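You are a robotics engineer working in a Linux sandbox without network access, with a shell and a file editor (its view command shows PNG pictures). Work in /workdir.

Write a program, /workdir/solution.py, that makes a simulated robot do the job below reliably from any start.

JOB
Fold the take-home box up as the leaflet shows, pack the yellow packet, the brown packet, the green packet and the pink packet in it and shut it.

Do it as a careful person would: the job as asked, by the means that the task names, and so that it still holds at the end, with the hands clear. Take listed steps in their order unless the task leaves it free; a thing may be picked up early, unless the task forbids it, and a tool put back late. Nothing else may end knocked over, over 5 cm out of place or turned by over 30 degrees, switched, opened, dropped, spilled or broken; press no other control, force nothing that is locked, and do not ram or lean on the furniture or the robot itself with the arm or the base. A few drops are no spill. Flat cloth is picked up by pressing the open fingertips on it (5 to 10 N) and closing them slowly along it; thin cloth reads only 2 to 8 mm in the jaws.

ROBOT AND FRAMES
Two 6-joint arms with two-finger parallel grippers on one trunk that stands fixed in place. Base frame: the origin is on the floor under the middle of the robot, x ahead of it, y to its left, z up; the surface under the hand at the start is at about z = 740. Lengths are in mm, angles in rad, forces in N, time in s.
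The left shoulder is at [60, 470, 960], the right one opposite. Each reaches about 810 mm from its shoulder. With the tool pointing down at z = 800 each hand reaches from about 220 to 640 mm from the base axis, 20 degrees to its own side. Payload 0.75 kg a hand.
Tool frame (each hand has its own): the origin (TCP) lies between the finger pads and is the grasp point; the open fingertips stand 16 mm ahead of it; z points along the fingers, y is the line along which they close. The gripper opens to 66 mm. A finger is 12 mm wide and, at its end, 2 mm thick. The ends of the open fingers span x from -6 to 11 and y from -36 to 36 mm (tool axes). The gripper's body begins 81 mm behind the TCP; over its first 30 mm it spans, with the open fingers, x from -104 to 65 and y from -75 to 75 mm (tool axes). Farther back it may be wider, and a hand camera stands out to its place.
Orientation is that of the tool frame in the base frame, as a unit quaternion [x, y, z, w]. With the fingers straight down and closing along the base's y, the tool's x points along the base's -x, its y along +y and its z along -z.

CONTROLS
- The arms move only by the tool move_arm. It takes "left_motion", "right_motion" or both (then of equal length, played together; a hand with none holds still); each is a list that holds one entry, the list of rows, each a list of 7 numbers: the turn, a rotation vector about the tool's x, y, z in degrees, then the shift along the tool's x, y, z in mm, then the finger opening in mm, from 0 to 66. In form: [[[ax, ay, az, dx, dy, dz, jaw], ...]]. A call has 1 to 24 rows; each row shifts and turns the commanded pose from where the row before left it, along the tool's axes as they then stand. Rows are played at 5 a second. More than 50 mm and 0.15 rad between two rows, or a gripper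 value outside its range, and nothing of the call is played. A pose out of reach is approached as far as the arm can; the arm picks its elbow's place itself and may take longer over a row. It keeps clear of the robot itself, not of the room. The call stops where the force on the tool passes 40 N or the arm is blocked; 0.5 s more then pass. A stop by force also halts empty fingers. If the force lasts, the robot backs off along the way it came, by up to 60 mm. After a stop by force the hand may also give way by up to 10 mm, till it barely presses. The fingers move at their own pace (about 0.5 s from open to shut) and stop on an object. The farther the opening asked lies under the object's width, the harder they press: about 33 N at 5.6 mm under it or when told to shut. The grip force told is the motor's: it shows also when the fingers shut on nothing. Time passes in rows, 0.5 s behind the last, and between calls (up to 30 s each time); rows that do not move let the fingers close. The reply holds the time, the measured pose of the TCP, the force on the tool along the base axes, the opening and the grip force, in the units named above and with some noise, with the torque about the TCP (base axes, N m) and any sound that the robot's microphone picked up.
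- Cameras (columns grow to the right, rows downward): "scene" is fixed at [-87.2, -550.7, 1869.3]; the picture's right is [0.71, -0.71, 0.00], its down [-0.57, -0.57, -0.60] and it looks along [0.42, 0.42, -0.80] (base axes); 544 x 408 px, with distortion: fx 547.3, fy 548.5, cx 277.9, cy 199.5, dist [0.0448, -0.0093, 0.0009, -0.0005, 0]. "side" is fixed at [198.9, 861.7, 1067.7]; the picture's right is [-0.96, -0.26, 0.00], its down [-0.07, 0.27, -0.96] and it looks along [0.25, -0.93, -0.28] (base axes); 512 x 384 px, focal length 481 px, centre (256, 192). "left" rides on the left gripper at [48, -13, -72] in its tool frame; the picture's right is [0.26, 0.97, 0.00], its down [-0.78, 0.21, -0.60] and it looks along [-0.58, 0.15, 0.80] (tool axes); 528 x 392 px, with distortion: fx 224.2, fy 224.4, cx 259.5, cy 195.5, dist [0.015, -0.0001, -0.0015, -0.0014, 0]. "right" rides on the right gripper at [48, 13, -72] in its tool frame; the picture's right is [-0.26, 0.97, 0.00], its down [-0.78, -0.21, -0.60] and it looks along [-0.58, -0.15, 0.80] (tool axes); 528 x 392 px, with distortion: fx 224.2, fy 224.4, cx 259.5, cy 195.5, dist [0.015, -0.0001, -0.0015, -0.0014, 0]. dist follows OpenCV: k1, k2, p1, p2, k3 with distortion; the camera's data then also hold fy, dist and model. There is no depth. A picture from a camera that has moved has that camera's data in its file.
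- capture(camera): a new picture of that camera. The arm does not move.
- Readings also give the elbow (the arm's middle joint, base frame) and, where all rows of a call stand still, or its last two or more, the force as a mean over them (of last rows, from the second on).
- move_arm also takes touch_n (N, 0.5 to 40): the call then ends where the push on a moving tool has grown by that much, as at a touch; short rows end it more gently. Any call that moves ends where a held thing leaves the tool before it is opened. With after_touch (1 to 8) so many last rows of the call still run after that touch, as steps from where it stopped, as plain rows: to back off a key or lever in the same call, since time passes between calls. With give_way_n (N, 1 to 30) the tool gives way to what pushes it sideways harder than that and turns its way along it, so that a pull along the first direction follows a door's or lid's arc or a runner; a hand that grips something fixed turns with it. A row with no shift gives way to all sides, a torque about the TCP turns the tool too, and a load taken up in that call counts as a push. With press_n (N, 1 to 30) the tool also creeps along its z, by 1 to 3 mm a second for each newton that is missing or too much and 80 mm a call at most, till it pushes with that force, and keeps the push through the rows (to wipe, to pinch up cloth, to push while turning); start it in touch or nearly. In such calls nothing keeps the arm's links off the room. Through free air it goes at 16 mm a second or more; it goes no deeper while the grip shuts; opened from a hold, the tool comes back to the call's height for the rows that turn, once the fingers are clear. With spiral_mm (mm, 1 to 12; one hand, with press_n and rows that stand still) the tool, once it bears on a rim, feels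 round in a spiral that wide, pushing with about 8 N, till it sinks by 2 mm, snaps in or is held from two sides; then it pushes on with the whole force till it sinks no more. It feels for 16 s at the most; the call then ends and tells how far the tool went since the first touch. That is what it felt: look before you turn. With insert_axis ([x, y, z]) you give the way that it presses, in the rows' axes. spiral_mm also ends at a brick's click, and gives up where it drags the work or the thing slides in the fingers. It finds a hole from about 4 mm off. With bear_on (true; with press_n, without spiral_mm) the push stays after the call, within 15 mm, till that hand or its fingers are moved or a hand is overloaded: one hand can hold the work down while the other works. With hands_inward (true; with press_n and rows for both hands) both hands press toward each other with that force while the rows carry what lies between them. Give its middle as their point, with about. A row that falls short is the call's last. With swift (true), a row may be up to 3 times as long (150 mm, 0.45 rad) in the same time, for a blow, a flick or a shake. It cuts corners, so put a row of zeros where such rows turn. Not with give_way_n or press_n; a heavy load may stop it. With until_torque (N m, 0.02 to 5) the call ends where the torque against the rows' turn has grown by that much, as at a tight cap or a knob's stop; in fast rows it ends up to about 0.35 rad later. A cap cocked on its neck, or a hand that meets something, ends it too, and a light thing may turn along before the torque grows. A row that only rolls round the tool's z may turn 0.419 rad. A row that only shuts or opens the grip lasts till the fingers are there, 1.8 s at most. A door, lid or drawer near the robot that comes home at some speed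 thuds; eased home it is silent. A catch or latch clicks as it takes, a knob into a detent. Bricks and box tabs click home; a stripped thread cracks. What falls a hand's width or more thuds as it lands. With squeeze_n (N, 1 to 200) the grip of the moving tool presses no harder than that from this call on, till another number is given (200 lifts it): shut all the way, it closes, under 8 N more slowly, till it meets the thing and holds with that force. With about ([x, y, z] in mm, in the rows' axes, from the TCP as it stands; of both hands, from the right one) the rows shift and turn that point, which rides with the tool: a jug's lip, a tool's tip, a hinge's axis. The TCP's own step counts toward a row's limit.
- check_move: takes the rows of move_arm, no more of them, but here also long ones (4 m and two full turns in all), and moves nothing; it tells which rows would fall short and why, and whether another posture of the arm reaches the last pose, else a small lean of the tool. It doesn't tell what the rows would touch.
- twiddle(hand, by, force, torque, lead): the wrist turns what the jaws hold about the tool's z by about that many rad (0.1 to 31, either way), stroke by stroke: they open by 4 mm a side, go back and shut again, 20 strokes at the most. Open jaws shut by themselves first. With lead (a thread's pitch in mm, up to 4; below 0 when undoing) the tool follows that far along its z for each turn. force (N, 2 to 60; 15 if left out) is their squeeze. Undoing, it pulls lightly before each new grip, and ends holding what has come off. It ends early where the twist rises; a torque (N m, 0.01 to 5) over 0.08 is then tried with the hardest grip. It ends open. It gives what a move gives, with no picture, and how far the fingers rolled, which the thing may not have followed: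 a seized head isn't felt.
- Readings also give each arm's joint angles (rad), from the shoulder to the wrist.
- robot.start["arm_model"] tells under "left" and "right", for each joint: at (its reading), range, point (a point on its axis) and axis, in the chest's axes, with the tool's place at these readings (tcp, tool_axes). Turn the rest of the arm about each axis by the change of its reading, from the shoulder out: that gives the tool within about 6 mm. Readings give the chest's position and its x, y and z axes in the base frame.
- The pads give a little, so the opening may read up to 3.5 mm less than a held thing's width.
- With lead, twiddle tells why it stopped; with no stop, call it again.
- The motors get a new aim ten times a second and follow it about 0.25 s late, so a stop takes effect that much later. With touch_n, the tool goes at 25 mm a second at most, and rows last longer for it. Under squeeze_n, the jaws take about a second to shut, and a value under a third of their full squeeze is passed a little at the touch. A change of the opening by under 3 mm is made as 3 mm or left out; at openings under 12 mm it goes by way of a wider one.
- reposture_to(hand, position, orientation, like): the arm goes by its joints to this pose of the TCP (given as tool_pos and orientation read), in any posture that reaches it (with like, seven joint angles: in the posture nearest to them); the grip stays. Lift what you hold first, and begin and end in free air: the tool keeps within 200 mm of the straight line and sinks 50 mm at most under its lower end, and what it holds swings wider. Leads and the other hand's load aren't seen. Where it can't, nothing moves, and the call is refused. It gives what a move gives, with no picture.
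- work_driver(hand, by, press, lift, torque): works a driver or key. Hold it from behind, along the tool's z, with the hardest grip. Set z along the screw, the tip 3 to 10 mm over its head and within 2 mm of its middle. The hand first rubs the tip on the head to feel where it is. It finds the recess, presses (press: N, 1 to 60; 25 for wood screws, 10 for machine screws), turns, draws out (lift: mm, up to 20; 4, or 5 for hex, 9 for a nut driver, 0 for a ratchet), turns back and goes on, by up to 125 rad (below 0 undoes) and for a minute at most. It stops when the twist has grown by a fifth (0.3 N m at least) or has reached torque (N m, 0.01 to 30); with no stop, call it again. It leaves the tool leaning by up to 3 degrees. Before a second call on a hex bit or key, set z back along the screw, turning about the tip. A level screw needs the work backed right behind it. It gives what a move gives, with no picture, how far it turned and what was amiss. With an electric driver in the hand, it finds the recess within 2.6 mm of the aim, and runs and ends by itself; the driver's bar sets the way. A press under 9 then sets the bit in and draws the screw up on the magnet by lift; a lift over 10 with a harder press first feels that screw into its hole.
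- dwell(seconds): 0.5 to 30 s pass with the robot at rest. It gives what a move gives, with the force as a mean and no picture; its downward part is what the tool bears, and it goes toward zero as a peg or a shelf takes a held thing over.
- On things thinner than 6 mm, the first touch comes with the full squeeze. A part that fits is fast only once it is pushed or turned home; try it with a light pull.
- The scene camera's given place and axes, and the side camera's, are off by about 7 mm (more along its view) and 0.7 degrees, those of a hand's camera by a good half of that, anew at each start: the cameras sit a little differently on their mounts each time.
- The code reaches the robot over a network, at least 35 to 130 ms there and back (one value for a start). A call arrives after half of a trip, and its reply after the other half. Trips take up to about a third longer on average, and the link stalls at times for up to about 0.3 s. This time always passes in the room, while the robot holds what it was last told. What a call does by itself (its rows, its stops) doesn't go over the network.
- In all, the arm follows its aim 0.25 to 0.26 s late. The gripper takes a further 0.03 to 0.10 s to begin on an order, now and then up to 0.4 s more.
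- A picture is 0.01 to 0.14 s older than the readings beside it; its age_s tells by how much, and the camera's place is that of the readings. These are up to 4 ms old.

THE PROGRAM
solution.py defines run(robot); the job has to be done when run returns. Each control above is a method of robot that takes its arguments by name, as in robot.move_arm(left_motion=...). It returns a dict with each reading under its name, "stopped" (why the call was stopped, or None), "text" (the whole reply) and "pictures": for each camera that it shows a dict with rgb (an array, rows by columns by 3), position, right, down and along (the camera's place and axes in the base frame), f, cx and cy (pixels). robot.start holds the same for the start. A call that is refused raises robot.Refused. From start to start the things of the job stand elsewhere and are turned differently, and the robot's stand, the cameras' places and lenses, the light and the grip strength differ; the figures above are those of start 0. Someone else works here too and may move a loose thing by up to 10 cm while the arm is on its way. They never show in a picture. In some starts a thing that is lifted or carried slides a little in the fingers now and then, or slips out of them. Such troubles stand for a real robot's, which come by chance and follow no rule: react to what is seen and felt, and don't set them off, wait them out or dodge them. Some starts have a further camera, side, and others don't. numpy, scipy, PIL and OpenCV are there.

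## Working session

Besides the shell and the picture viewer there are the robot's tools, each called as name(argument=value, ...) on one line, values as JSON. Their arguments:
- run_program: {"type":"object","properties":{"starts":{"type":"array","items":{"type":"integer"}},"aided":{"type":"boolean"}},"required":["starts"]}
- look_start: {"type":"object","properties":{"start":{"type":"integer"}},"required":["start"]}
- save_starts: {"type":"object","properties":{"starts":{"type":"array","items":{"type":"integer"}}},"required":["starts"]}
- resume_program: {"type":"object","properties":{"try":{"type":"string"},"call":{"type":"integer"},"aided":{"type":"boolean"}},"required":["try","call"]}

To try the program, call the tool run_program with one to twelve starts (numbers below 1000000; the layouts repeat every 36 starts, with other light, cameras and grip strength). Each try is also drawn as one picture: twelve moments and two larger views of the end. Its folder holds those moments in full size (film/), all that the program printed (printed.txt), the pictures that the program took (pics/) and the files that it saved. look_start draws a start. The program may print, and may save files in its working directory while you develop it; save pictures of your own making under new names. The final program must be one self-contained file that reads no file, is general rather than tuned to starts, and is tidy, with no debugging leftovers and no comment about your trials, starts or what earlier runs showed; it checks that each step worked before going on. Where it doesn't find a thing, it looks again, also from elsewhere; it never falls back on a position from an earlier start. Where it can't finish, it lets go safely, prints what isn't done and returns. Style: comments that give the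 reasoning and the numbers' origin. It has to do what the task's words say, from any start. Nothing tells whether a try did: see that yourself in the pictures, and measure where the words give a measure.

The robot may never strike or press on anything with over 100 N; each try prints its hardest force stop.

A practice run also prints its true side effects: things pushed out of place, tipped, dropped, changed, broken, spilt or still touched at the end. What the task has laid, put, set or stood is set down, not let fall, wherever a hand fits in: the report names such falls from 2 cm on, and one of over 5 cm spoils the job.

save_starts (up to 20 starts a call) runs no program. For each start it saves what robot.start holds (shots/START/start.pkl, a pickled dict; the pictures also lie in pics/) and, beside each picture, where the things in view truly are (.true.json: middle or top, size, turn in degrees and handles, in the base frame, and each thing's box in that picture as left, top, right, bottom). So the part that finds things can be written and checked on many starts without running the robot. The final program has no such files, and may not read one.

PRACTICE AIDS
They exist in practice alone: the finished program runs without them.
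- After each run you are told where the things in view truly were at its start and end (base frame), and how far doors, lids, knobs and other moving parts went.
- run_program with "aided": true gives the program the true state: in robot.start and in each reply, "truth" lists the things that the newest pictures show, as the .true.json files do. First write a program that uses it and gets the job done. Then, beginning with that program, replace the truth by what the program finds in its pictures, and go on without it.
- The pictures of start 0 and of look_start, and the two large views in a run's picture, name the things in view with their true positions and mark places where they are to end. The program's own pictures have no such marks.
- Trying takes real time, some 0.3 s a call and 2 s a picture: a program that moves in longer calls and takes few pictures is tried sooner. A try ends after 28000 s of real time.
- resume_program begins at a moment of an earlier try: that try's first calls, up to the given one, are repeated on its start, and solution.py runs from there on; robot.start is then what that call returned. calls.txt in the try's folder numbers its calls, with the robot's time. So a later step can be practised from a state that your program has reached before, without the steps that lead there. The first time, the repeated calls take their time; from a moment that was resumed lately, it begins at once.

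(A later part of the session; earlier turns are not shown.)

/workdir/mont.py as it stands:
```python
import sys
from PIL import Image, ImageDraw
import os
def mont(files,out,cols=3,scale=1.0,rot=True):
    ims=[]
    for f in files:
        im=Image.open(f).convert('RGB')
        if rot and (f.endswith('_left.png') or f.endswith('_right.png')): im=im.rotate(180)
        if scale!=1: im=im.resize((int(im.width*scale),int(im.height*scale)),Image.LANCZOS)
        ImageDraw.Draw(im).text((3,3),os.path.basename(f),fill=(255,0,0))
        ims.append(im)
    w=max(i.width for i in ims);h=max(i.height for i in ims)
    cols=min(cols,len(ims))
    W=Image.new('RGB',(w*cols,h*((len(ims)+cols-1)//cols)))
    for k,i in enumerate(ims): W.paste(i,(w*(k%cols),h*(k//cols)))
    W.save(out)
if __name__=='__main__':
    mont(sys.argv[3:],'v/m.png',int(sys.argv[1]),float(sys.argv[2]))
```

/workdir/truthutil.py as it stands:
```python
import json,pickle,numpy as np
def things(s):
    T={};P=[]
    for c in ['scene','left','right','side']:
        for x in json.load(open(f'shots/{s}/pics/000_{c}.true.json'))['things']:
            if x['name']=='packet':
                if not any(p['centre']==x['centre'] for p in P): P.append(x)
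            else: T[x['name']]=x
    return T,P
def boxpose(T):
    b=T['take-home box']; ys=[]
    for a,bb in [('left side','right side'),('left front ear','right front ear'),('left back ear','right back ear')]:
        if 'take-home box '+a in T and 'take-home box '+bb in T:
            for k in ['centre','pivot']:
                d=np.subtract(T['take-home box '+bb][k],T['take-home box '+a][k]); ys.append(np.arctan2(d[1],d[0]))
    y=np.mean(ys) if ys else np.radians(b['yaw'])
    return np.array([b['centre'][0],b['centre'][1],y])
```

```bash
cd /workdir && cat src/1_base.py src/7_rig.py; cat dev/hook.py
```

```text
"""Fold a take-home box from its flat blank, pack four packets in it and shut it.

The steps are the leaflet's: sides up, ears in, the front up and rolled over till its tabs click,
the back wall up, wings and flap in; then the packets, and the lid shut with its flap tucked in.
One hand pins the card while the other one folds. After each step a model of the box is fitted to
new pictures and the first thing still undone is done next, so a step that failed is repeated.

Units are mm, N and s; angles are in degrees, except for joints and rotation vectors (rad).
Most moves are laid out in the box's own frame: its origin is on the table under the middle of
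the box's base, u points away from the robot, v from the front wall to the lid, z up.
"""
import copy
import itertools
from collections import Counter, namedtuple

import cv2
import numpy as np
from scipy.optimize import least_squares, minimize
from scipy.spatial.transform import Rotation

TABLE = 740.0                       # height of the table top, from the job's description
U, V, UP = np.eye(3)
NONE = np.zeros(3)


class Trouble(Exception):
    """A step didn't go as meant: back off, look, and try it again."""


class GiveUp(Exception):
    """The job can't be finished."""


# ------------------------------------------------------------------------------------ geometry

def vec(*values):
    return np.array(values, float)


def norm(v):
    return float(np.linalg.norm(v))


def unit(v):
    return np.asarray(v, float) / (norm(v) + 1e-12)


def rot(w):
    """The matrix of a rotation vector."""
    angle = norm(w)
    x, y, z = unit(w)
    k = np.array([[0, -z, y], [z, 0, -x], [-y, x, 0]])
    return np.eye(3) + np.sin(angle) * k + (1 - np.cos(angle)) * k @ k


def logrot(matrix):
    return Rotation.from_matrix(matrix).as_rotvec()


def turn(axis, degrees):
    return rot(axis * np.radians(degrees))


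def squared(columns):
    """The rotation matrix nearest to three rounded axes."""
    return Rotation.from_matrix(np.array(columns, float).T).as_matrix()


def arc(start, towards, degrees):
    """The direction that far from `start` on the way to `towards`, and the way it is moving."""
    c, s = np.cos(np.radians(degrees)), np.sin(np.radians(degrees))
    return start * c + towards * s, towards * c - start * s


def heading(v):
    return np.degrees(np.arctan2(v[1], v[0]))


def wrap(degrees, period=360):
    return (degrees + period / 2) % period - period / 2


class Place:
    """A frame that lies on the table: x, y and the turn about the vertical."""

    def __init__(self, x, y, yaw):
        self.pose = vec(x, y, yaw)

    @property
    def axes(self):
        return turn(UP, self.pose[2])

    @property
    def origin(self):
        return vec(self.pose[0], self.pose[1], TABLE)

    def world(self, points):
        return np.asarray(points, float) @ self.axes.T + self.origin

    def local(self, points):
        return (points - self.origin) @ self.axes


# ------------------------------------------------------------------------ moving and looking

ROOM = Place(0, 0, 0)
CAMERA = vec(44.5, 0, -88)          # a hand's camera, from the middle of the fingertips
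FREE_SIGHT = unit([-0.28, 0, 1])    # the middle of the part of its picture that the fingers leave


def viewing(axes, x, y, distance):
    """The aim from which a hand's camera sees a point of the table clear of its open fingers."""
    return Aim(vec(x, y, 0) - axes @ (FREE_SIGHT * distance + CAMERA), axes, OPEN)


STAND_BY = {'left': viewing(leaning(35, 100), 380, 190, 380), 'right': viewing(leaning(30, -95), 420, -190, 330)}


class Rig:
    """Both arms and the cameras. Aims are in the box's frame unless another one is given."""

    def __init__(self, robot):
        self.robot = robot
        self.left, self.right = Arm('left', robot.start), Arm('right', robot.start)
        self.cameras = Cameras({'left': self.left, 'right': self.right})
        self.box = None
        self.views = []
        self.clicks = 0
        self.holds = {}
        self.doubts = {}

    def note(self, reply):
        self.left.read(reply)
        self.right.read(reply)
        self.clicks += sum(line.count('click') for line in reply['text'].splitlines() if 'heard' in line)

    def send(self, rows, **options):
        reply = self.robot.move_arm(**options, **{f'{arm.name}_motion': [np.array(own, float).tolist()]
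                                                  for arm, own in rows.items()})
        self.note(reply)
        if reply['stopped']:
            self.left.halt()
            self.right.halt()
            raise Trouble(reply['stopped'])

    def play(self, paths, still=1, learn=False, **options):
        """Lead each arm along its path of aims (in the room), both in step, and keep `still` for
        so many rows. Paths that end in free air can be checked and learnt from."""
        groups = {arm: arm.rows(path) for arm, path in paths.items()}
        rows = {arm: [] for arm in paths}
        for k in range(max(map(len, groups.values())) + still):
            due = {arm: group[k] if k < len(group) else [] for arm, group in groups.items()}
            for arm, new in due.items():
                rows[arm] += new
                pause = [0] * 6 + rows[arm][-1][6:]
                rows[arm] += [pause] * (max(1, *map(len, due.values())) - len(new))
        for first in range(0, len(rows[arm]), 24):
            self.send({arm: own[first:first + 24] for arm, own in rows.items()}, **options)
        for arm in paths if learn else ():
            if arm.astray():
                self.recover(arm)
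                raise Trouble(f"the {arm.name} hand couldn't follow its path")
            arm.learn()

    def recover(self, arm):
        """Lift the hand, and take the arm by its joints to a known posture, clear of the work."""
        arm.halt()
        self.rise(arm, 200)
        joints = arm.posture(self.to_room(STAND_BY[arm.name], arm.aim, ROOM))[0]
        tcp, axes = arm.chain(joints)[:2]
        self.note(self.robot.reposture_to(hand=arm.name, position=tcp.tolist(),
                                          orientation=Rotation.from_matrix(axes).as_quat().tolist(),
                                          like=np.insert(joints, 2, 0).tolist()))
        arm.halt()
        arm.command = tcp, axes

    def grip(self, arm, jaw, still=2, **options):
        """Open or shut the jaws, and leave the arm's command as it is."""
        arm.jaw = min(jaw, OPEN)
        arm.aim = arm.aim._replace(jaw=arm.jaw)
        self.send({arm: [[0] * 6 + [arm.jaw]] * (1 + still)}, **options)

    def to_room(self, aim, last, frame=None):
        """An aim in the room's terms; what it leaves open stays as in the last one."""
        frame = frame or self.box
        return Aim(frame.world(aim.tip), last.axes if aim.axes is None else frame.axes @ aim.axes,
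                   last.jaw if aim.jaw is None else aim.jaw, frame.axes @ aim.push)

    def path(self, arm, *aims, step=40.0, frame=None):
        path = [arm.aim]
        for aim in aims:
            aim = aim if isinstance(aim, Aim) else Aim(aim)
            path += arm.line(path[-1], self.to_room(aim, path[-1], frame), step)
        return path[1:]

    def go(self, arm, *aims, step=40.0, frame=None, **options):
        """Move in straight lines through aims or mere points, by at most `step` mm a row."""
        self.play({arm: self.path(arm, *aims, step=step, frame=frame)}, **options)

    def fly(self, aims, frame=None):
        """Bring hands to their aims through free air, turning them as suits the joints."""
        self.play({arm: arm.swing(self.to_room(aim, arm.aim, frame)) for arm, aim in aims.items()},
                  learn=True)

    def slide(self, arm, *aims, step=40.0, **options):
        """As go, with the fingers sliding on what they hold. The robot takes that for a slip and
        stops both arms, so both are told their aims again."""
        paths = {arm: self.path(arm, *aims, step=step)}
        for _ in range(3):
            try:
                return self.play(paths, **options)
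            except Trouble as trouble:
                if 'left the tool' not in str(trouble):
                    raise
                paths = {each: paths.get(each, [each.aim])[-1:] for each in (self.left, self.right)}

    def wait(self, seconds):
        self.note(self.robot.dwell(seconds=seconds))

    def tip(self, arm):
        return self.box.local(arm.pose()[0])

    def raised(self, arm, height):
        """The path straight up to a height above the table, without any push."""
        here = arm.aim._replace(push=NONE)
        top = here._replace(tip=vec(*here.tip[:2], max(here.tip[2], TABLE + height)))
        return [here] + arm.line(here, top, 30)

    def rise(self, arm, height):
        arm.holding = False
        self.holds.pop(arm.name, None)
        if arm.aim.tip[2] < TABLE + height - 1:
            self.play({arm: self.raised(arm, height)}, still=0)

    def hold(self, arm, u, v, axes, force, jaw=0.0):
        """Pin the card to the table with the fingertips' lower corner. True if the hold is new."""
        spot = vec(u, v, CARD) - finger(axes, V, 0, corner=True)
        if arm.holding and self.holds.get(arm.name) == (u, v) and norm(self.tip(arm) - spot) < 12:
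            self.press(arm, force)
            return False
        self.rise(arm, 25 if norm(self.tip(arm) - spot) < 60 else 90)
        self.fly({arm: Aim(spot + UP * np.clip(self.tip(arm)[2], 25, 90), axes, jaw)})
        self.go(arm, spot + UP * 12, step=25, learn=True)
        self.go(arm, spot, Aim(spot, push=-UP * force), step=6)
        arm.holding = True
        self.holds[arm.name] = u, v
        return True

    def press(self, arm, force):
        if abs(arm.aim.push[2] + force) > 1:
            self.play({arm: [arm.aim._replace(push=-UP * force)]})

    def braced(self, arm, sideways, steps=1):
        """A path on which a hand that holds the box leans against the other hand's push."""
        end = vec(*(self.box.axes @ sideways)[:2], arm.aim.push[2])
        return [arm.aim._replace(push=arm.aim.push + (end - arm.aim.push) * (k + 1) / steps)
                for k in range(steps)]

    def capture(self, *cameras):
        pictures = [self.robot.capture(camera=camera)['pictures'][camera] for camera in cameras]
        return [self.cameras.view(*each) for each in zip(cameras, pictures)]

    def expect(self, name, angle, low, high):
        """Note that a crease is being moved: where it should end, and where it may."""
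        self.box[name] = angle
        self.doubts[name] = low, high

    def look(self):
        """Update the box from new pictures."""
        self.views = self.capture(*(arm.name for arm in (self.left, self.right) if not arm.holding), 'scene')
        fits = []
        # If the box isn't near its last place, it has been moved: search for it in each view.
        for searched in [None] + self.views:
            box, views = copy.deepcopy(self.box), [copy.copy(view) for view in self.views]
            if searched:
                search_place(box, searched, 117, 24)
            quality, doubts = track(box, views, self.doubts)
            fits.append((quality - 0.05 * bool(searched), doubts, box))
            if quality > 0.55:
                break
        self.quality, doubts, box = max(fits, key=lambda fit: fit[0])
        if self.quality < 0.33:
            raise Trouble("the box doesn't show clearly")
        moved = norm((box.pose - self.box.pose) * [1, 1, 2])
        self.box, self.doubts = box, doubts
        if moved > 20 and (self.left.holding or self.right.holding):
            raise Trouble('the box is not where it was to be held')


# ================================================================== DEV HOOK (never shipped)
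import pickle, glob, time, os, traceback
from scipy.spatial import cKDTree
np.set_printoptions(suppress=True, linewidth=220, precision=1)
exec(open('/workdir/dev/geo.py').read())
CFG = dict(OVERRIDE=False, STOP=None, RUN=None, MOVES=True)
exec(CFGTEXT)
TRUE = {'left side':'near side','right side':'far side','left front ear':'near front ear','right front ear':'far front ear','left back ear':'near back ear','right back ear':'far back ear','front wall':'front wall','wall top':'wall top','inner wall':'inner wall','back wall':'back wall','lid':'lid','left lid wing':'near wing','right lid wing':'far wing','lid flap':'flap'}
def short(n): return ''.join(w[0] for w in n.split()) + ('g' if 'wing' in n else 'l' if n == 'flap' else '')
_LOG = open('log.txt', 'w')
def log(*a): print(*a, file=_LOG, flush=True)
def fmt(v, d=0): return '[' + ' '.join(f'{x:.{d}f}' for x in np.ravel(v)) + ']'
class Spy:
    def __init__(s, robot):
        s.r = robot; s.n = 0; s.start = robot.start; s.Refused = robot.Refused; s.t = robot.start.get('clock', 0)
        s.parts = {}; s.fresh = {}; s.packets = []; s.job = None; s.last = None; s.tbox = None
    def take(s, r):
        s.t = r.get('clock', s.t); s.last = r
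        for x in r.get('truth') or []:
            n = x['name'].replace('take-home box', '').strip()
            if n in TRUE: s.parts[TRUE[n]] = x; s.fresh[TRUE[n]] = s.n
            if n == '': s.tbox = x
            if n == 'packet':
                s.packets = [p for p in s.packets if p[0] >= s.n - 3 and norm(np.subtract(p[1]['centre'], x['centre'])) > 6] + [(s.n, x)]
        m = [l[:200] for l in r.get('text', '').split('\n') if any(w in l for w in ('sound', 'click', 'thud', 'heard', 'reach', 'stopped in')) and not l.startswith('clock')]
        if m or r.get('stopped'): log('     !!', s.n, r.get('stopped'), m[:2])
        return r
    def truebox(s, age=3):
        if not s.tbox: return None
        P = {k: v for k, v in s.parts.items() if s.fresh[k] >= s.n - age}
        ys = [heading(np.subtract(P['far ' + k]['pivot'], P['near ' + k]['pivot'])) for k in ('side', 'wing') if 'far ' + k in P and 'near ' + k in P]
        b = Box(*s.tbox['centre'][:2], np.mean(ys) if ys else s.tbox['yaw'])
        for k, v in s.parts.items(): b[k] = v['now']
        if 'lid' in P and 'back wall' not in P:
            x = b.local(np.array(P['lid']['pivot'])); b['back wall'] = heading([x[1] - 86.5, x[2] - 1.5]); P['back wall'] = 0
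        b.fresh = list(P); b.tilt = s.tbox['tilt']
        if b.tilt and abs(b.tilt) < 20 and b['back wall'] < 15 and b['front wall'] > 80: b['base'] = b.tilt; b['back wall'] -= b.tilt; b.fresh.append('base')
        return b
    def line(s, age=0):
        b = s.truebox(age)
        if b is None: return ''
        return 'T%s%s ' % (fmt(b.pose), '/%d' % b.tilt if b.tilt else '') + ' '.join(f'{short(k)}={b[k]:.0f}' for k in NAMES if k in b.fresh and abs(b[k]) >= 1)
    def __getattr__(s, name):
        f = getattr(s.r, name)
        def call(**kw):
            s.n += 1
            r = s.take(f(**kw))
            if name == 'capture': r['pictures'][kw['camera']]['call'] = s.n
            return r
        return call
def held(job):
    P = [p[1] for p in SPY.packets if p[0] == SPY.n]
    if not getattr(job, 'carrying', None) or not P: return ''
    tip, axes = getattr(job, "picker", job.right).pose(); t = min(P, key=lambda p: norm(p['centre'] - tip))
    h = Place(0, 0, heading(axes[:, 1]) - 90).axes
    return 'P%s/%d/%d' % (fmt(h.T @ (t['centre'] - tip)), t['tilt'], wrap(t['yaw'] - heading(axes[:, 1]) - 90, 180))
_note = Rig.note
def note(self, reply):
    _note(self, reply)
    if CFG['MOVES'] and self.box is not None:
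        import sys
        f = sys._getframe(1); names = []
        while f and len(names) < 1:
            if f.f_code.co_name not in ('play', 'go', 'fly', 'wait', 'rise', 'note', 'play_', 'send', 'grip', 'slide', 'lead', '<lambda>'): names.append(f'{f.f_code.co_name}:{f.f_lineno}')
            f = f.f_back
        s = self.robot
        log(f'   {s.n:3d} {s.t:4.0f} {names[0]:20s}', *[f"{a.name[0].upper()}{fmt(self.tip(a))}d{fmt(self.box.axes.T @ (a.pose()[0] - a.aim.tip))}F{fmt(self.box.axes.T @ reply[a.name + '_force'])}w{a.width:.0f}" for a in (self.left, self.right) if self.tip(a)[2] < 200], s.line(), held(self))
Rig.note = note
FREE = []
_learn = Arm.learn
def learn(self):
    FREE.append(dict(n=SPY.n, t=SPY.t, arm=self.name, wanted=self.wanted.copy(), joints=self.joints.copy(), sense=self.sense.copy(), lag=self.lag.copy(), friction=self.friction(self.wanted), command=self.command, tip=self.aim.tip, push=self.aim.push, err=self.pose()[0] - self.aim.tip))
    pickle.dump(FREE, open('free.pkl', 'wb'))
    _learn(self)
Arm.learn = learn
_play = Rig.play
def play_(self, paths, **kw):
    g = (99,)
    for i in range(max(len(p) for p in paths.values())):
        H = [handpts(a, *(paths[a][min(i, len(paths[a]) - 1)][:3] if a in paths else (*a.pose(), a.width))) for a in (self.left, self.right)] if i % 2 == 0 else None
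        if H and np.linalg.norm(H[0]['rail'][0] - H[1]['rail'][0]) < 300: g = min(g, gap(*H) + (i,))
    if g[0] < 10: log('     GAP', self.robot.n + 1, g)
    for a, p in paths.items():
        miss = a.solve(p[-1], a.posture(p[-1])[0])[1]
        if miss > 2: log('     MISS', self.robot.n + 1, a.name, round(miss), fmt(p[-1].tip))
    return _play(self, paths, **kw)
Rig.play = play_
_cview = Cameras.view
def cview(self, camera, picture):
    v = _cview(self, camera, picture); v.call = picture.get('call', 0); return v
Cameras.view = cview
def vrec(v): return dict(camera=v.camera, call=v.call, position=v.position, axes=v.axes, white=v.white, told=v.told)
_look = Rig.look
def look_(self, *a, **kw):
    s = self.robot; prior, doubts = copy.deepcopy(self.box), dict(self.doubts); t0 = time.process_time(); err = None
    try: out = _look(self, *a, **kw)
    except Trouble as e: err = e
    b = s.truebox()
    msg = ' '.join(f'{short(k)}={self.box[k]:.0f}' + (('' if abs(self.box[k] - b[k]) < 2.5 else f'({b[k]:.0f})' + ('*' if abs(self.box[k] - b[k]) > 7 else '')) if b and k in b.fresh else '?' * bool(b)) for k in NAMES if abs(self.box[k]) >= 1 or b and abs(b[k]) >= 2)
    log(f'  LOOK {s.n} q={getattr(self, "quality", 0):.2f} cpu{time.process_time() - t0:.1f}', fmt(self.box.pose, 1), 'err' + fmt(self.box.pose - b.pose, 1) if b else '', msg, err or '')
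    pickle.dump(dict(prior=(prior.pose, prior.angles), doubts=doubts, views=[vrec(v) for v in self.views], got=(self.box.pose, self.box.angles), truth=b and (b.pose, b.angles, b.fresh),
                     hands=[(a.pose(), a.width) for a in (self.left, self.right)], packed=list(getattr(self, 'packed', [])), packets=dict(getattr(self, 'packets', {}))), open(f'look_{s.n:03d}.pkl', 'wb'))
    if CFG['OVERRIDE'] and b:
        if err or norm((self.box.pose - b.pose)[:2]) > 12: self.box.pose = b.pose
        for k in b.fresh: self.box[k] = b[k] if abs(b[k]) > 1 else 0
        self.doubts = {}
    elif err: raise err
    else: return out
Rig.look = look_
def plain(x):
    if isinstance(x, (Arm, Cameras, Box, View)): return {'__c': type(x).__name__, **{k: plain(v) for k, v in x.__dict__.items() if k not in ('tone', 'clear', 'arms')}}
    if isinstance(x, tuple) and hasattr(x, '_fields'): return {'__t': type(x).__name__, 'v': [plain(v) for v in x]}
    if type(x) in (list, tuple): return type(x)(plain(v) for v in x)
    if type(x) is dict: return {k: plain(v) for k, v in x.items()}
    return x
def unplain(x):
    if type(x) is dict and '__c' in x:
        o = object.__new__(globals()[x['__c']]); o.__dict__.update({k: unplain(v) for k, v in x.items() if k != '__c'}); return o
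    if type(x) is dict and '__t' in x: return globals()[x['__t']](*[unplain(v) for v in x['v']])
    if type(x) in (list, tuple): return type(x)(unplain(v) for v in x)
    if type(x) is dict: return {k: unplain(v) for k, v in x.items()}
    return x
def save(job):
    s = job.robot
    pickle.dump(dict(job=plain({k: v for k, v in job.__dict__.items() if k not in ('robot', 'views')}), spy={k: v for k, v in s.__dict__.items() if k not in ('r', 'start', 'Refused', 'job', 'last')}, start0=s.start0), open(f'job_{s.n:03d}.pkl', 'wb'))
_next = Job.next_step
def next_(self):
    step = _next(self); s = self.robot
    log(f'STEP call {s.n} t{s.t:.0f}', step and step[0], '|', s.line(3))
    s.steps.append(step and step[0])
    save(self)
    if step and CFG['STOP'] and any(w in step[0] for w in CFG['STOP'].split('|')) and len(s.steps) > s.first: raise SystemExit
    if step and 'look into' not in step[0] and sum(x == step[0] for x in s.steps[s.first - 1:]) > CFG.get('MAX', 5): print('too many'); raise SystemExit
    return step
Job.next_step = next_
_survey = Bench.survey
def survey_(self):
    _survey(self); s = self.robot; b = s.truebox(9)
    log('  SURVEY', fmt(self.box.pose, 1), b and fmt(self.box.pose - b.pose, 1), 'table', fmt(self.table), 'leaflet', fmt(self.leaflet), {k: fmt(v) for k, v in self.packets.items()}, 'sightings', len(self.cameras.sightings))
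Bench.survey = survey_
_fp = find_packet
def find_packet(colour, views, *a, **kw):
    r = _fp(colour, views, *a, **kw); P = [p[1] for p in SPY.packets]
    t = min(P, key=lambda p: norm(np.subtract(p['centre'][:2], r[0][:2]))) if P else None
    pickle.dump(dict(views=[vrec(v) for v in views], a=plain(a), kw=plain(kw), got=r, truth=t), open(f'pk_{SPY.n:03d}_{colour}.pkl', 'wb'))
    log('  PACKET', SPY.n, colour, fmt(r[0]), '%.2f' % r[1], t and 'err%s z%.0f tilt%d' % (fmt([*(r[0][:2] - t['centre'][:2]), wrap(r[0][2] - t['yaw'], 180)]), t['centre'][2] - TABLE, t['tilt']))
    return r
_sd = Bench.let_go
def sd(self):
    log('  SLIP', SPY.n, *[fmt(x, 2) for x in getattr(self, 'slip', ())], self.grasp); _sd(self)
Bench.let_go = sd
_print = print
def print(*a, **kw):
    if 'file' not in kw: _print('>>', *a, file=_LOG, flush=True)
    _print(*a, **kw)
_Job, _run = Job, run
def run(robot):
    global SPY, Job
    SPY = s = Spy(robot); s.steps = []; s.first = 1
    if CFG['RUN']:
        files = sorted(glob.glob(f"/workdir/runs/{CFG['RUN']}/job_{CFG['CALL']:03d}.pkl"))
        d = pickle.load(open(files[0], 'rb')); s.__dict__.update(d['spy']); s.start = d['start0']; s.first = len(s.steps); s.steps.pop()
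        job = _Job(s); job.__dict__.update(unplain(d['job'])); job.cameras.arms = {'left': job.left, 'right': job.right}
        job.stood_up = CFG.get('STOOD', job.stood_up); job.tries.clear(); job.picker = getattr(job, job.picker.name)
        Job = lambda robot: job
        if CFG.get('PRE'): globals()['job'] = job
    else: s.start0 = {k: v for k, v in robot.start.items() if k not in ('pictures', 'truth')}
    try:
        if CFG.get('PRE'): exec(open('/workdir/dev/' + CFG['PRE'] + '.py').read(), globals())
        _run(s)
    except SystemExit: print('STOPPED by hook')
    except Exception: print(traceback.format_exc())
    print(f'calls {s.n} t{s.t:.0f} steps {len(s.steps)} last: {s.steps[-1]} |', s.line(10**6))
```

```bash
cd /workdir && cat lib.py; ls runs/102_start7209 | head; ls runs/102_start7209/pics | tail -40; tail -30 runs/102_start7209/calls.txt | cut -c1-200; cat runs/102_start7209/printed.txt; ls dev; cat dev/pre4.py
```

```text
import glob,pickle,json,time,sys,os
os.environ['OPENBLAS_NUM_THREADS']='1'
for _f in sorted(glob.glob('/workdir/src/*.py')): exec(compile(open(_f).read(),_f,'exec'))
from truthutil import things,boxpose
np.set_printoptions(suppress=True,precision=2,linewidth=200)
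def shot(s): return pickle.load(open(f'/workdir/shots/{s}/start.pkl','rb'))
def rgbof(view):
    L=(view.tone+view.white)@np.linalg.inv(np.float32([[1,-0.5,1/3],[0,1,1/3],[-1,-0.5,1/3]]))
    return np.clip(np.exp(L)-6,0,255).astype(np.uint8)
def draw(box,view,z=2,crop=None,label=''):
    im=rgbof(view); im[...,2]=np.where(view.clear<.5,np.maximum(im[...,2],110),im[...,2]); im=cv2.resize(im,None,fx=z,fy=z,interpolation=cv2.INTER_CUBIC)
    if box is not None:
        e=visible_edges(box,view); o,b=edge_offsets(view,e,1.0)
        for p,k in zip(e.pixels,b): cv2.circle(im,tuple(((p+.5)*z).round().astype(int).tolist()),1,(0,255,0) if k>.5 else (255,255,0) if k>.2 else (255,0,0),-1)
    if crop:
        c=np.clip(((view.pixels(box.world(vec(0,60,0))))*z).astype(int)-np.array(crop)//2,0,np.array(im.shape[1::-1])-crop); im=im[c[1]:c[1]+crop[1],c[0]:c[0]+crop[0]]
    im=np.ascontiguousarray(im if view.camera=='scene' else im[::-1,::-1]); cv2.putText(im,label,(3,14),0,.5,(255,0,0),2); return im
def show(ims,cols,f='/workdir/v/m.png'):
    h=max(i.shape[0] for i in ims); w=max(i.shape[1] for i in ims); W=np.zeros((h*((len(ims)+cols-1)//cols),w*cols,3),np.uint8)
    for k,i in enumerate(ims): W[h*(k//cols):][:i.shape[0],w*(k%cols):][:,:i.shape[1]]=i
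    cv2.imwrite(f,W[...,::-1])
from PIL import Image
def short(n): return ''.join(w[0] for w in n.split()) + ('g' if 'wing' in n else 'l' if n == 'flap' else '')
def mkbox(pose,angles): b=Box(*pose); b.angles=np.array(angles,float); return b
import functools
@functools.cache
def picmap(run):
    calls=[int(l.split()[0]) for l in open(f'/workdir/runs/{run}/calls.txt') if l.split()[-1]=='capture']
    pics=sorted((f[:-4] for f in glob.glob(f'/workdir/runs/{run}/pics/*.png') if '/000_' not in f),key=lambda f:int(f.split('/')[-1].split('_')[0]))
    return dict(zip(calls[::-1],pics[::-1]))
def mkview(run,r):
    f=picmap(run)[r['call']]; assert f.endswith(r['camera'])
    p=json.load(open(f+'.json')); p['rgb']=np.array(Image.open(f+'.png').convert('RGB'))
    v=View(r['camera'],p); v.balance(r['white']-v.white); v.position,v.axes,v.told=r['position'],r['axes'],r['told']; return v
def loadlook(run,n):
    d=pickle.load(open(f'/workdir/runs/{run}/look_{n:03d}.pkl','rb'))
    d['V']=[mkview(run,r) for r in d['views']]; d['P']=mkbox(*d['prior']); d['G']=mkbox(*d['got'])
    if d['truth']: d['T']=mkbox(*d['truth'][:2]); d['T'].fresh=d['truth'][2]
    return d
def cmp(b,T): return ' '.join(f'{short(k)}={b[k]:.0f}'+(('' if abs(b[k]-T[k])<2.5 else f'({T[k]:.0f})'+'*'*int(abs(b[k]-T[k])>7)) if k in T.fresh else '?') for k in NAMES if abs(b[k])>=1 or abs(T[k])>=2)
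def unplain(x):
    if type(x) is dict and '__c' in x:
        o = object.__new__(globals()[x['__c']]); o.__dict__.update({k: unplain(v) for k, v in x.items() if k != '__c'}); return o
    if type(x) is dict and '__t' in x: return globals()[x['__t']](*[unplain(v) for v in x['v']])
    if type(x) in (list, tuple): return type(x)(unplain(v) for v in x)
    if type(x) is dict: return {k: unplain(v) for k, v in x.items()}
    return x
def loadjob(run,n):
    d=pickle.load(open(f'/workdir/runs/{run}/job_{n:03d}.pkl','rb')); job=object.__new__(Job); job.__dict__.update(unplain(d['job'])); job.cameras.arms={'left':job.left,'right':job.right}; return job
calls.txt
film
film.png
pics
printed.txt
solution.py
627_right.json
627_right.png
628_scene.json
628_scene.png
630_left.json
630_left.png
631_right.json
631_right.png
632_scene.json
632_scene.png
634_right.json
634_right.png
635_left.json
635_left.png
636_scene.json
636_scene.png
638_right.json
638_right.png
639_left.json
639_left.png
640_scene.json
640_scene.png
642_right.json
642_right.png
643_left.json
643_left.png
644_scene.json
644_scene.png
646_right.json
646_right.png
647_left.json
647_left.png
648_scene.json
648_scene.png
650_right.json
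650_right.png
651_left.json
651_left.png
652_scene.json
652_scene.png
592 1063.7 s capture
593 1063.8 s capture
594 1064.1 s capture
595 1067.0 s move_arm
596 1067.2 s capture
597 1067.4 s capture
598 1067.5 s capture
599 1070.0 s move_arm
600 1070.2 s capture
601 1070.3 s capture
602 1070.5 s capture
603 1072.8 s move_arm
604 1073.0 s capture
605 1073.1 s capture
606 1073.3 s capture
607 1077.7 s move_arm
608 1077.8 s capture
609 1078.0 s capture
610 1078.1 s capture
611 1083.5 s move_arm
612 1083.6 s capture
613 1083.7 s capture
614 1083.9 s capture
615 1089.2 s move_arm
616 1089.4 s capture
617 1089.6 s capture
618 1089.7 s capture
619 1091.2 s move_arm
620 1092.5 s move_arm
621 1096.8 s move_arm
Trouble when trying to pack the pink packet: stopped in row 16 (right hand): the held thing left the tool; the commanded pose is now the measured one
Giving up: the brown packet wasn't found. Not done: pack the brown packet, pack the pink packet, shut the box.
arm.py
b2.py
base.py
e1.py
e10.py
e11.py
e12.py
e13.py
e14.py
e15.py
e16.py
e17.py
e18.py
e19.py
e2.py
e3.py
e4.py
e5.py
e6.py
e7.py
e8.py
e9.py
geo.py
hook.py
kin.py
mkcal.py
p1.py
p2.py
p3.py
play.py
plib.py
pre1.py
pre2.py
pre3.py
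pre4.py
ring.py
vis0.py
_l4 = Rig.look; N4 = [0]
def look4(self):
    N4[0] += 1
    _l4(self)
    if N4[0] <= 3: raise Trouble("test")
Rig.look = look4
```

```bash
cd /workdir && ls runs/102_start7209/pics | grep png | tail -45 | tr '\n' ' '; sed -n 570,600p runs/102_start7209/calls.txt | cut -c1-150; cat src/3_arm.py | sed -n 1,191p
```

```text
568_left.png 569_right.png 570_scene.png 571_right.png 577_left.png 578_right.png 579_scene.png 581_right.png 583_right.png 589_left.png 590_right.png 591_scene.png 592_right.png 599_left.png 600_right.png 601_scene.png 604_right.png 606_right.png 617_left.png 618_right.png 619_scene.png 622_left.png 623_right.png 624_scene.png 626_left.png 627_right.png 628_scene.png 630_left.png 631_right.png 632_scene.png 634_right.png 635_left.png 636_scene.png 638_right.png 639_left.png 640_scene.png 642_right.png 643_left.png 644_scene.png 646_right.png 647_left.png 648_scene.png 650_right.png 651_left.png 652_scene.png 570 1028.2 s capture
571 1030.3 s move_arm
572 1030.4 s capture
573 1032.8 s move_arm
574 1034.2 s move_arm
575 1037.7 s move_arm
576 1039.1 s move_arm
577 1043.6 s move_arm
578 1044.9 s move_arm
579 1046.2 s move_arm
580 1047.4 s move_arm
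581 1053.5 s move_arm
582 1055.3 s move_arm
583 1055.5 s capture
584 1055.6 s capture
585 1055.8 s capture
586 1058.1 s move_arm
587 1060.4 s move_arm
588 1060.5 s capture
589 1060.7 s capture
590 1060.8 s capture
591 1063.5 s move_arm
592 1063.7 s capture
593 1063.8 s capture
594 1064.1 s capture
595 1067.0 s move_arm
596 1067.2 s capture
597 1067.4 s capture
598 1067.5 s capture
599 1070.0 s move_arm
600 1070.2 s capture


# ------------------------------------------------------------------------------------ the arms
# The robot's readings are some mm and degrees off, and its joints are soft and stick. So each
# arm has a model that is calibrated from pictures, and its commands are led on by what the
# joints will lag. A wanted push is made by commanding as far beyond as the joints give under it.

JOINTS = [0, 1, 3, 4, 5, 6]         # the third of the seven readings belongs to no real joint
OPEN = 66.0
TIP = vec(3.5, 0, 16)               # middle of the fingertips in the tool frame, found by touch
TIP_HALF = 5.0                      # half the width of a fingertip
STIFFNESS = vec(145, 300, 296, 54, 90, 10)      # N m / rad, from pressing on the table
# Calibration: offsets of the six joints, shift and turn of the camera on its mount, shift and
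# turn of the arm's foot. The spreads follow the errors that the robot's description gives.
ARM_SPREAD = np.repeat([0.02, 0.05, 3.0, 0.007, 2.0, 0.003], 3)

# Where the fingertips are to be, how the tool is turned, the opening and the push on the work.
Aim = namedtuple('Aim', 'tip axes jaw push', defaults=(None, None, NONE))


class Arm:
    def __init__(self, name, start):
        model, chest = start['arm_model'][name], vec(*start['chest position'])
        self.name = name
        self.zero = np.array(model['at'])[JOINTS]
        self.axis = np.array([unit(model['axis'][j]) for j in JOINTS])
        self.pivot = np.array(model['point'])[JOINTS] + chest
        self.limits = np.array(model['range'])[JOINTS] + [0.03, -0.03]
        self.limits[2, 0] = 0.45    # a straighter elbow gains no reach, and may bend the wrong way
        self.home = model['tcp'] + chest, squared(model['tool_axes'])
        self.calibration = np.zeros(18)
        self.lag = np.zeros(6)      # learnt on top of the friction model
        self.jaw = OPEN
        self.holding = False        # keeps the senses, so that friction doesn't eat the push
        self.adrift = False         # the robot has cut the command short, by an unknown amount
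        self.read(start)
        self.halt()

    def read(self, reply):
        def get(key):
            return reply[f'{self.name}_{key}']
        self.joints = np.array(get('joint angles'))[JOINTS]
        self.told = vec(*get('tool_pos')), Rotation.from_quat(get('orientation')).as_matrix()
        self.width = get('grip_width')
        self.adrift |= f'{self.name} hand out of reach' in reply.get('text', '')

    def halt(self):
        """At the start and after a stop, the robot's command is where the arm stands."""
        self.command, self.adrift = self.told, False
        self.lifting = False        # takes the shoulder's friction as spent downwards
        if not self.holding or norm(self.pose()[0] - self.aim.tip) > 10:
            self.wanted = self.joints
            self.aim = Aim(*self.pose(), self.jaw)
            self.sense = np.zeros(6)        # the way in which each joint last moved
            self.holding = False

    def chain(self, joints):
        """The TCP and tool axes as the robot reckons them, with the joints' axes and pivots."""
        turned, shift, axes, pivots = np.eye(3), NONE, [], []
        for axis, pivot, angle in zip(self.axis, self.pivot, joints - self.zero):
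            axes.append(turned @ axis)
            pivots.append(turned @ pivot + shift)
            turned = turned @ rot(axis * angle)
            shift = pivots[-1] - turned @ pivot
        return turned @ self.home[0] + shift, turned @ self.home[1], np.array(axes), np.array(pivots)

    def pose(self, joints=None, calibration=None):
        """Where the fingertips truly are and how the tool is turned."""
        c = self.calibration if calibration is None else calibration
        tcp, axes = self.chain((self.joints if joints is None else joints) + c[:6])[:2]
        foot = rot(c[15:])
        return foot @ (tcp + axes @ TIP - self.pivot[0]) + self.pivot[0] + c[12:15], foot @ axes

    def solve(self, aim, joints):
        """The joint angles for an aim, near the given ones, and by how many mm they miss it."""
        c = self.calibration
        foot = rot(c[15:])
        axes = foot.T @ aim.axes
        tcp = foot.T @ (aim.tip - self.pivot[0] - c[12:15]) + self.pivot[0] - axes @ TIP
        for _ in range(30):
            here, turned, spin, pivots = self.chain(joints + c[:6])
            error = np.r_[tcp - here, 200 * logrot(axes @ turned.T)]    # 200 mm: the hand's length
            if norm(error) < 0.03:
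                break
            slope = np.vstack([np.cross(spin, here - pivots).T, 200 * spin.T])
            damping = np.eye(6) * (4 + 0.05 * error @ error)
            step = np.linalg.solve(slope.T @ slope + damping, slope.T @ error)
            # At full stretch the other joints must do without the shoulder or the elbow.
            slope[:, 1] *= joints[1] < self.limits[1, 1] or step[1] < 0
            slope[:, 2] *= joints[2] > self.limits[2, 0] or step[2] > 0
            step = np.linalg.solve(slope.T @ slope + damping, slope.T @ error)
            joints, before = np.clip(joints + step, *self.limits.T), joints
            if norm(joints - before) < 2e-5:
                break
        return joints, norm(error)

    def posture(self, aim):
        """As solve, but from afar: elbow up, forearm unrolled and wrist bent down."""
        swing = np.radians(heading(aim.tip - self.pivot[0]) - heading(self.home[0] - self.pivot[0]))
        seed = vec(self.zero[0] + self.axis[0, 2] * swing, 0.7, 1.3, 0, 0.9, 0)
        axes = self.chain(seed)[1]
        seed[5] = np.radians(heading(axes.T @ aim.axes[:, 0])) * np.sign(self.axis[5] @ self.home[1][:, 2])
        joints, miss = self.solve(aim, np.clip(seed, *self.limits.T))
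        if joints[4] < 0:       # half a turn of forearm and hand gives the same pose
            joints[3:] = joints[3:] * [1, -1, 1] - np.pi * np.sign(joints[3:]) * [1, 0, 1]
            joints, miss = self.solve(aim, np.clip(joints, *self.limits.T))
        return joints, miss

    def astray(self):
        """Whether the wrist has rolled round the wrong way, or the hand is far short of its aim."""
        return (self.joints[4] < -0.1 or abs(self.joints[3]) > 2.7
                or self.adrift and norm(self.pose()[0] - self.aim.tip) > 25)

    def line(self, start, end, step):
        """Aims along the straight way, at most `step` mm and 0.11 rad apart."""
        spin = logrot(start.axes.T @ end.axes)
        count = int(max(norm(end.tip - start.tip) / step, norm(spin) / 0.11)) + 1
        return [Aim(start.tip + (end.tip - start.tip) * t, start.axes @ rot(spin * t),
                    start.jaw + (end.jaw - start.jaw) * t, start.push + (end.push - start.push) * t)
                for t in np.arange(1, count + 1) / count]

    def swing(self, end):
        """Aims along the straight way, with the tool turned as the joints take it most simply."""
        start, first, last = self.aim, self.wanted, self.posture(end)[0]
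        turned = [self.chain(first + (last - first) * t)[1] for t in np.linspace(0, 1, 9)]
        spin = 8 * max(norm(logrot(a.T @ b)) for a, b in zip(turned, turned[1:]))
        count = int(max(norm(end.tip - start.tip) / 44, spin / 0.135, max(abs(last - first)) / 0.16)) + 1
        # Stopped short, a stretched arm rings for a second, by degrees that no reading shows.
        way = np.cumsum(np.convolve(np.ones(count), [1, 2, 2, 1]))
        return [Aim(start.tip + (end.tip - start.tip) * t, self.pose(first + (last - first) * t)[1],
                    start.jaw + (end.jaw - start.jaw) * t) for t in way[:-1] / way[-1]] + [end]

    def friction(self, joints):
        """The middle and half the width of the band in which each joint sticks (rad), measured by
        moving it to and fro. The shoulder's band grows with the weight that it holds out."""
        tcp, _, _, pivots = self.chain(joints)
        out = [norm((point - pivots[0])[:2]) / 1000 for point in (pivots[2], pivots[4], tcp)]
        load = 0.8 * out[0] + out[1] + 0.4 * out[2]
        return (vec(0, 14.7 - 27.5 * load, -4, 0, 3.4, 0) / 1000 + self.lag,
                vec(2.9, 7.8 + 14.5 * load, 6.4, 4.7, 3.5, 3.5) / 1000)

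    def give(self, joints, push):
        tcp, axes, spin, pivots = self.chain(joints)
        return np.cross(spin, tcp + axes @ TIP - pivots) @ push / 1000 / STIFFNESS

    def rows(self, path):
        """For each aim of the path, the rows of move_arm that lead to it."""
        rows, joints = [], self.joints
        last = joints + self.give(joints, self.aim.push)
        for aim in path:
            joints = self.solve(aim, joints)[0]
            loaded = joints + self.give(joints, aim.push)
            if not self.holding:
                change = loaded - last
                self.sense = np.where(abs(change) > 1e-5, np.clip(change / 0.001, -1, 1), self.sense)
            if self.lifting:
                self.sense[1] = 1
            middle, half = self.friction(loaded)
            (tcp, axes), last = self.command, loaded
            self.command = self.chain(loaded + middle + half * self.sense)[:2]
            shift, spin = self.command[0] - tcp, logrot(axes.T @ self.command[1])
            count = int(max(norm(shift) / 49, norm(spin) / 0.147)) + 1      # a row's limits
            rows.append([[*np.degrees(spin / count), *(shift / count @ axes @ rot(spin * k / count)),
                          np.clip(aim.jaw, 0, OPEN)] for k in range(count)])
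            self.aim, self.jaw, self.wanted = aim, aim.jaw, joints
        return rows

    def learn(self):
        """After a move in free air, what the joints still lack is lag that the model missed;
        unless the command was cut short, which then shows by where they are."""
        if self.adrift:
            middle, half = self.friction(self.joints)
            self.command, self.adrift = self.chain(self.joints + middle + half * self.sense)[:2], False
        else:
            self.lag += 0.8 * np.clip(self.wanted - self.joints, -0.02, 0.02) * (abs(self.sense) > 0.99)


def leaning(lean, towards):
    """Tool axes: fingers down, the hand leant over to a heading, camera on top, jaws level."""
    return turn(UP, towards) @ turn(V, lean) @ np.diag([-1.0, 1, -1])


def across(lean, outward=10):
    """Tool axes: jaws closing along v and the fingers pointing that far to +v and to +u."""
    return turn(U, lean) @ turn(V, -outward) @ np.diag([-1.0, 1, -1])


def finger(axes, side, jaw, corner=False):
    """From the middle of the fingertips to the one on the given side, or to its lower corner."""
    low = -TIP_HALF * np.sign(axes[2, 0]) * (corner and abs(axes[2, 0]) > 0.03)
    return axes @ vec(low, np.sign(axes[:, 1] @ side) * jaw / 2, 0)
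```

```bash
cd /workdir && P=runs/102_start7209/pics; python3 mont.py 3 1.0 $P/617_left.png $P/618_right.png $P/619_scene.png $P/623_right.png $P/627_right.png $P/631_right.png
```

```text
(no output)
```

View /workdir/v/m.png

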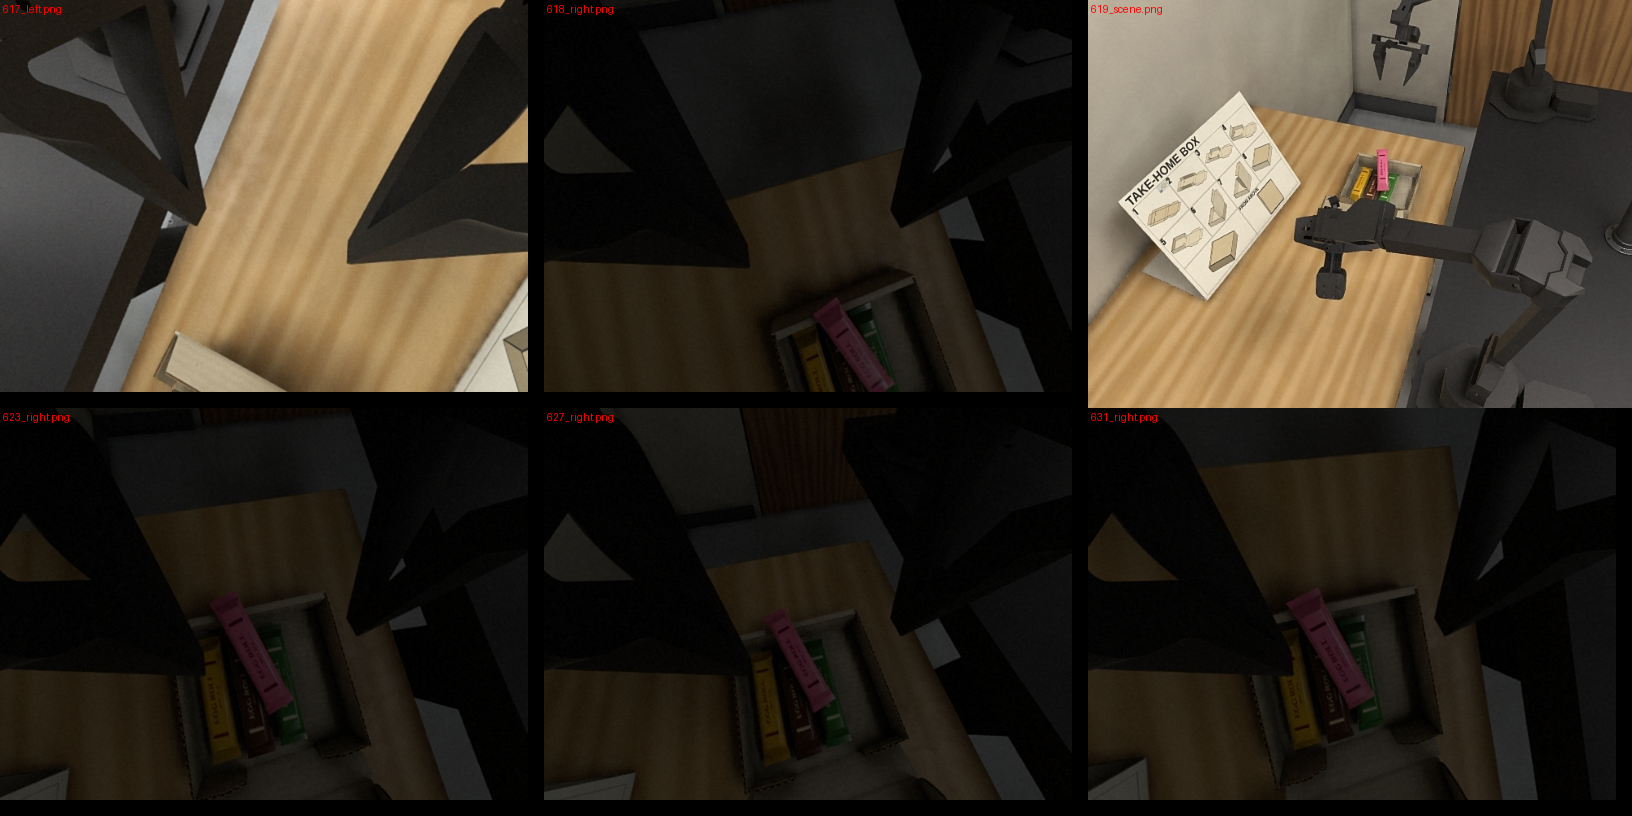

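```bash
cd /workdir && cat ed.py && grep -n "packet\|packed" src/9b_fold.py src/4_see.py src/5_cal.py src/2_box.py; cat lg.py; ls runs | tail -40 | tr '\n' ' '
```

```text
def sub(f, a, b, n=1):
    s=open('/workdir/src/'+f).read(); assert s.count(a)>=1, (f,a); assert n!=1 or s.count(a)==1, (f,a,s.count(a)); open('/workdir/src/'+f,'w').write(s.replace(a,b))
def between(f, a, b, new):
    s=open('/workdir/src/'+f).read(); assert s.count(a)==1, (f,a,s.count(a)); i=s.index(a); j=s.index(b,i) if b else len(s); open('/workdir/src/'+f,'w').write(s[:i]+new+s[j:])
import sys,re
# lg.py RUN [from to] : compact log; without range only STEP/LOOK/notes
run=sys.argv[1]; rng=[int(x) for x in sys.argv[2:4]]; prev={}; n=0; pose=''; arms={}
for l in open(f'/workdir/runs/{run}/log.txt'):
    l=l.rstrip(); m=re.match(r'\s+(\d+)\s+(\d+) (\S+)\s+(.*)',l)
    k=re.match(r'\s*(?:STEP call|LOOK|PACKET|!!|GAP|MISS) (\d+)',l)
    if k: n=int(k[1])
    if m:
        n=int(m[1]); rest=m[4]; a,_,t=rest.partition('T[')
        p=re.match(r'[^\]]*\](/\d+)?',t); ps='T['+p[0] if p else ''
        vals=dict(re.findall(r'(\w+)=(-?\d+)',t)); ch=' '.join(f'{k}={v}' for k,v in vals.items() if abs(int(v)-int(prev.get(k,0)))>=2); 
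        for k,v in vals.items():
            if abs(int(v)-int(prev.get(k,0)))>=2: prev[k]=v
        out=[]
        for x in re.findall(r'[LR]\[.*?w\d+',a):
            v=[int(q) for q in re.findall(r'-?\d+',x)]; o=arms.get(x[0])
            if o is None or max(abs(i-j) for i,j in zip(v[:3],o[:3]))>2 or max(abs(i-j) for i,j in zip(v[6:],o[6:]))>4: out.append(x.replace('-0','0')); arms[x[0]]=v
        l=f'{n} t{m[2]} {m[3]} '+' '.join(out)+' '+(ps if ps!=pose else '')+' '+ch+' '+''.join(re.findall(r'P\[.*',rest)); pose=ps
        if not rng: continue
    elif 'LOOK' in l:
        h,_,t=l.partition('err'); e,_,t=t.partition(']')
        its=t.split(); key=[x for x in its if '*' in x or '=' not in x or abs(int(re.match(r'\w+=(-?\d+)',x)[1])-int(arms.get(x.split('=')[0],0)))>=4]
        for x in key:
            if '=' in x: arms[x.split('=')[0]]=re.match(r'\w+=(-?\d+)',x)[1]
        l=re.sub(r' cpu\S+','',h)+'err'+e+'] '+' '.join(key)
    elif l.startswith('STEP'): l=l.partition('|')[0]
    elif '!!' in l: l=l[:130]
    elif 'PACKET' in l and not rng: continue
    if not rng or rng[0]<=n<=rng[1]: print(l[:220])
096_start152 097_start157 098_start158 098_start159 098_start160 098_start161 098_start162 098_start163 098_start164 098_start165 098_start166 098_start167 098_start168 098_start169 099_start104258 099_start20470 099_start215599 099_start31871 099_start326940 099_start438281 099_start44012 099_start57353 099_start68894 099_start70235 099_start81576 099_start92917 100_start148 101_start148 102_start7203 102_start7204 102_start7206 102_start7207 102_start7208 102_start7209 102_start7210 102_start7212 102_start7227 102_start7228 102_start7229 102_start7230 
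```

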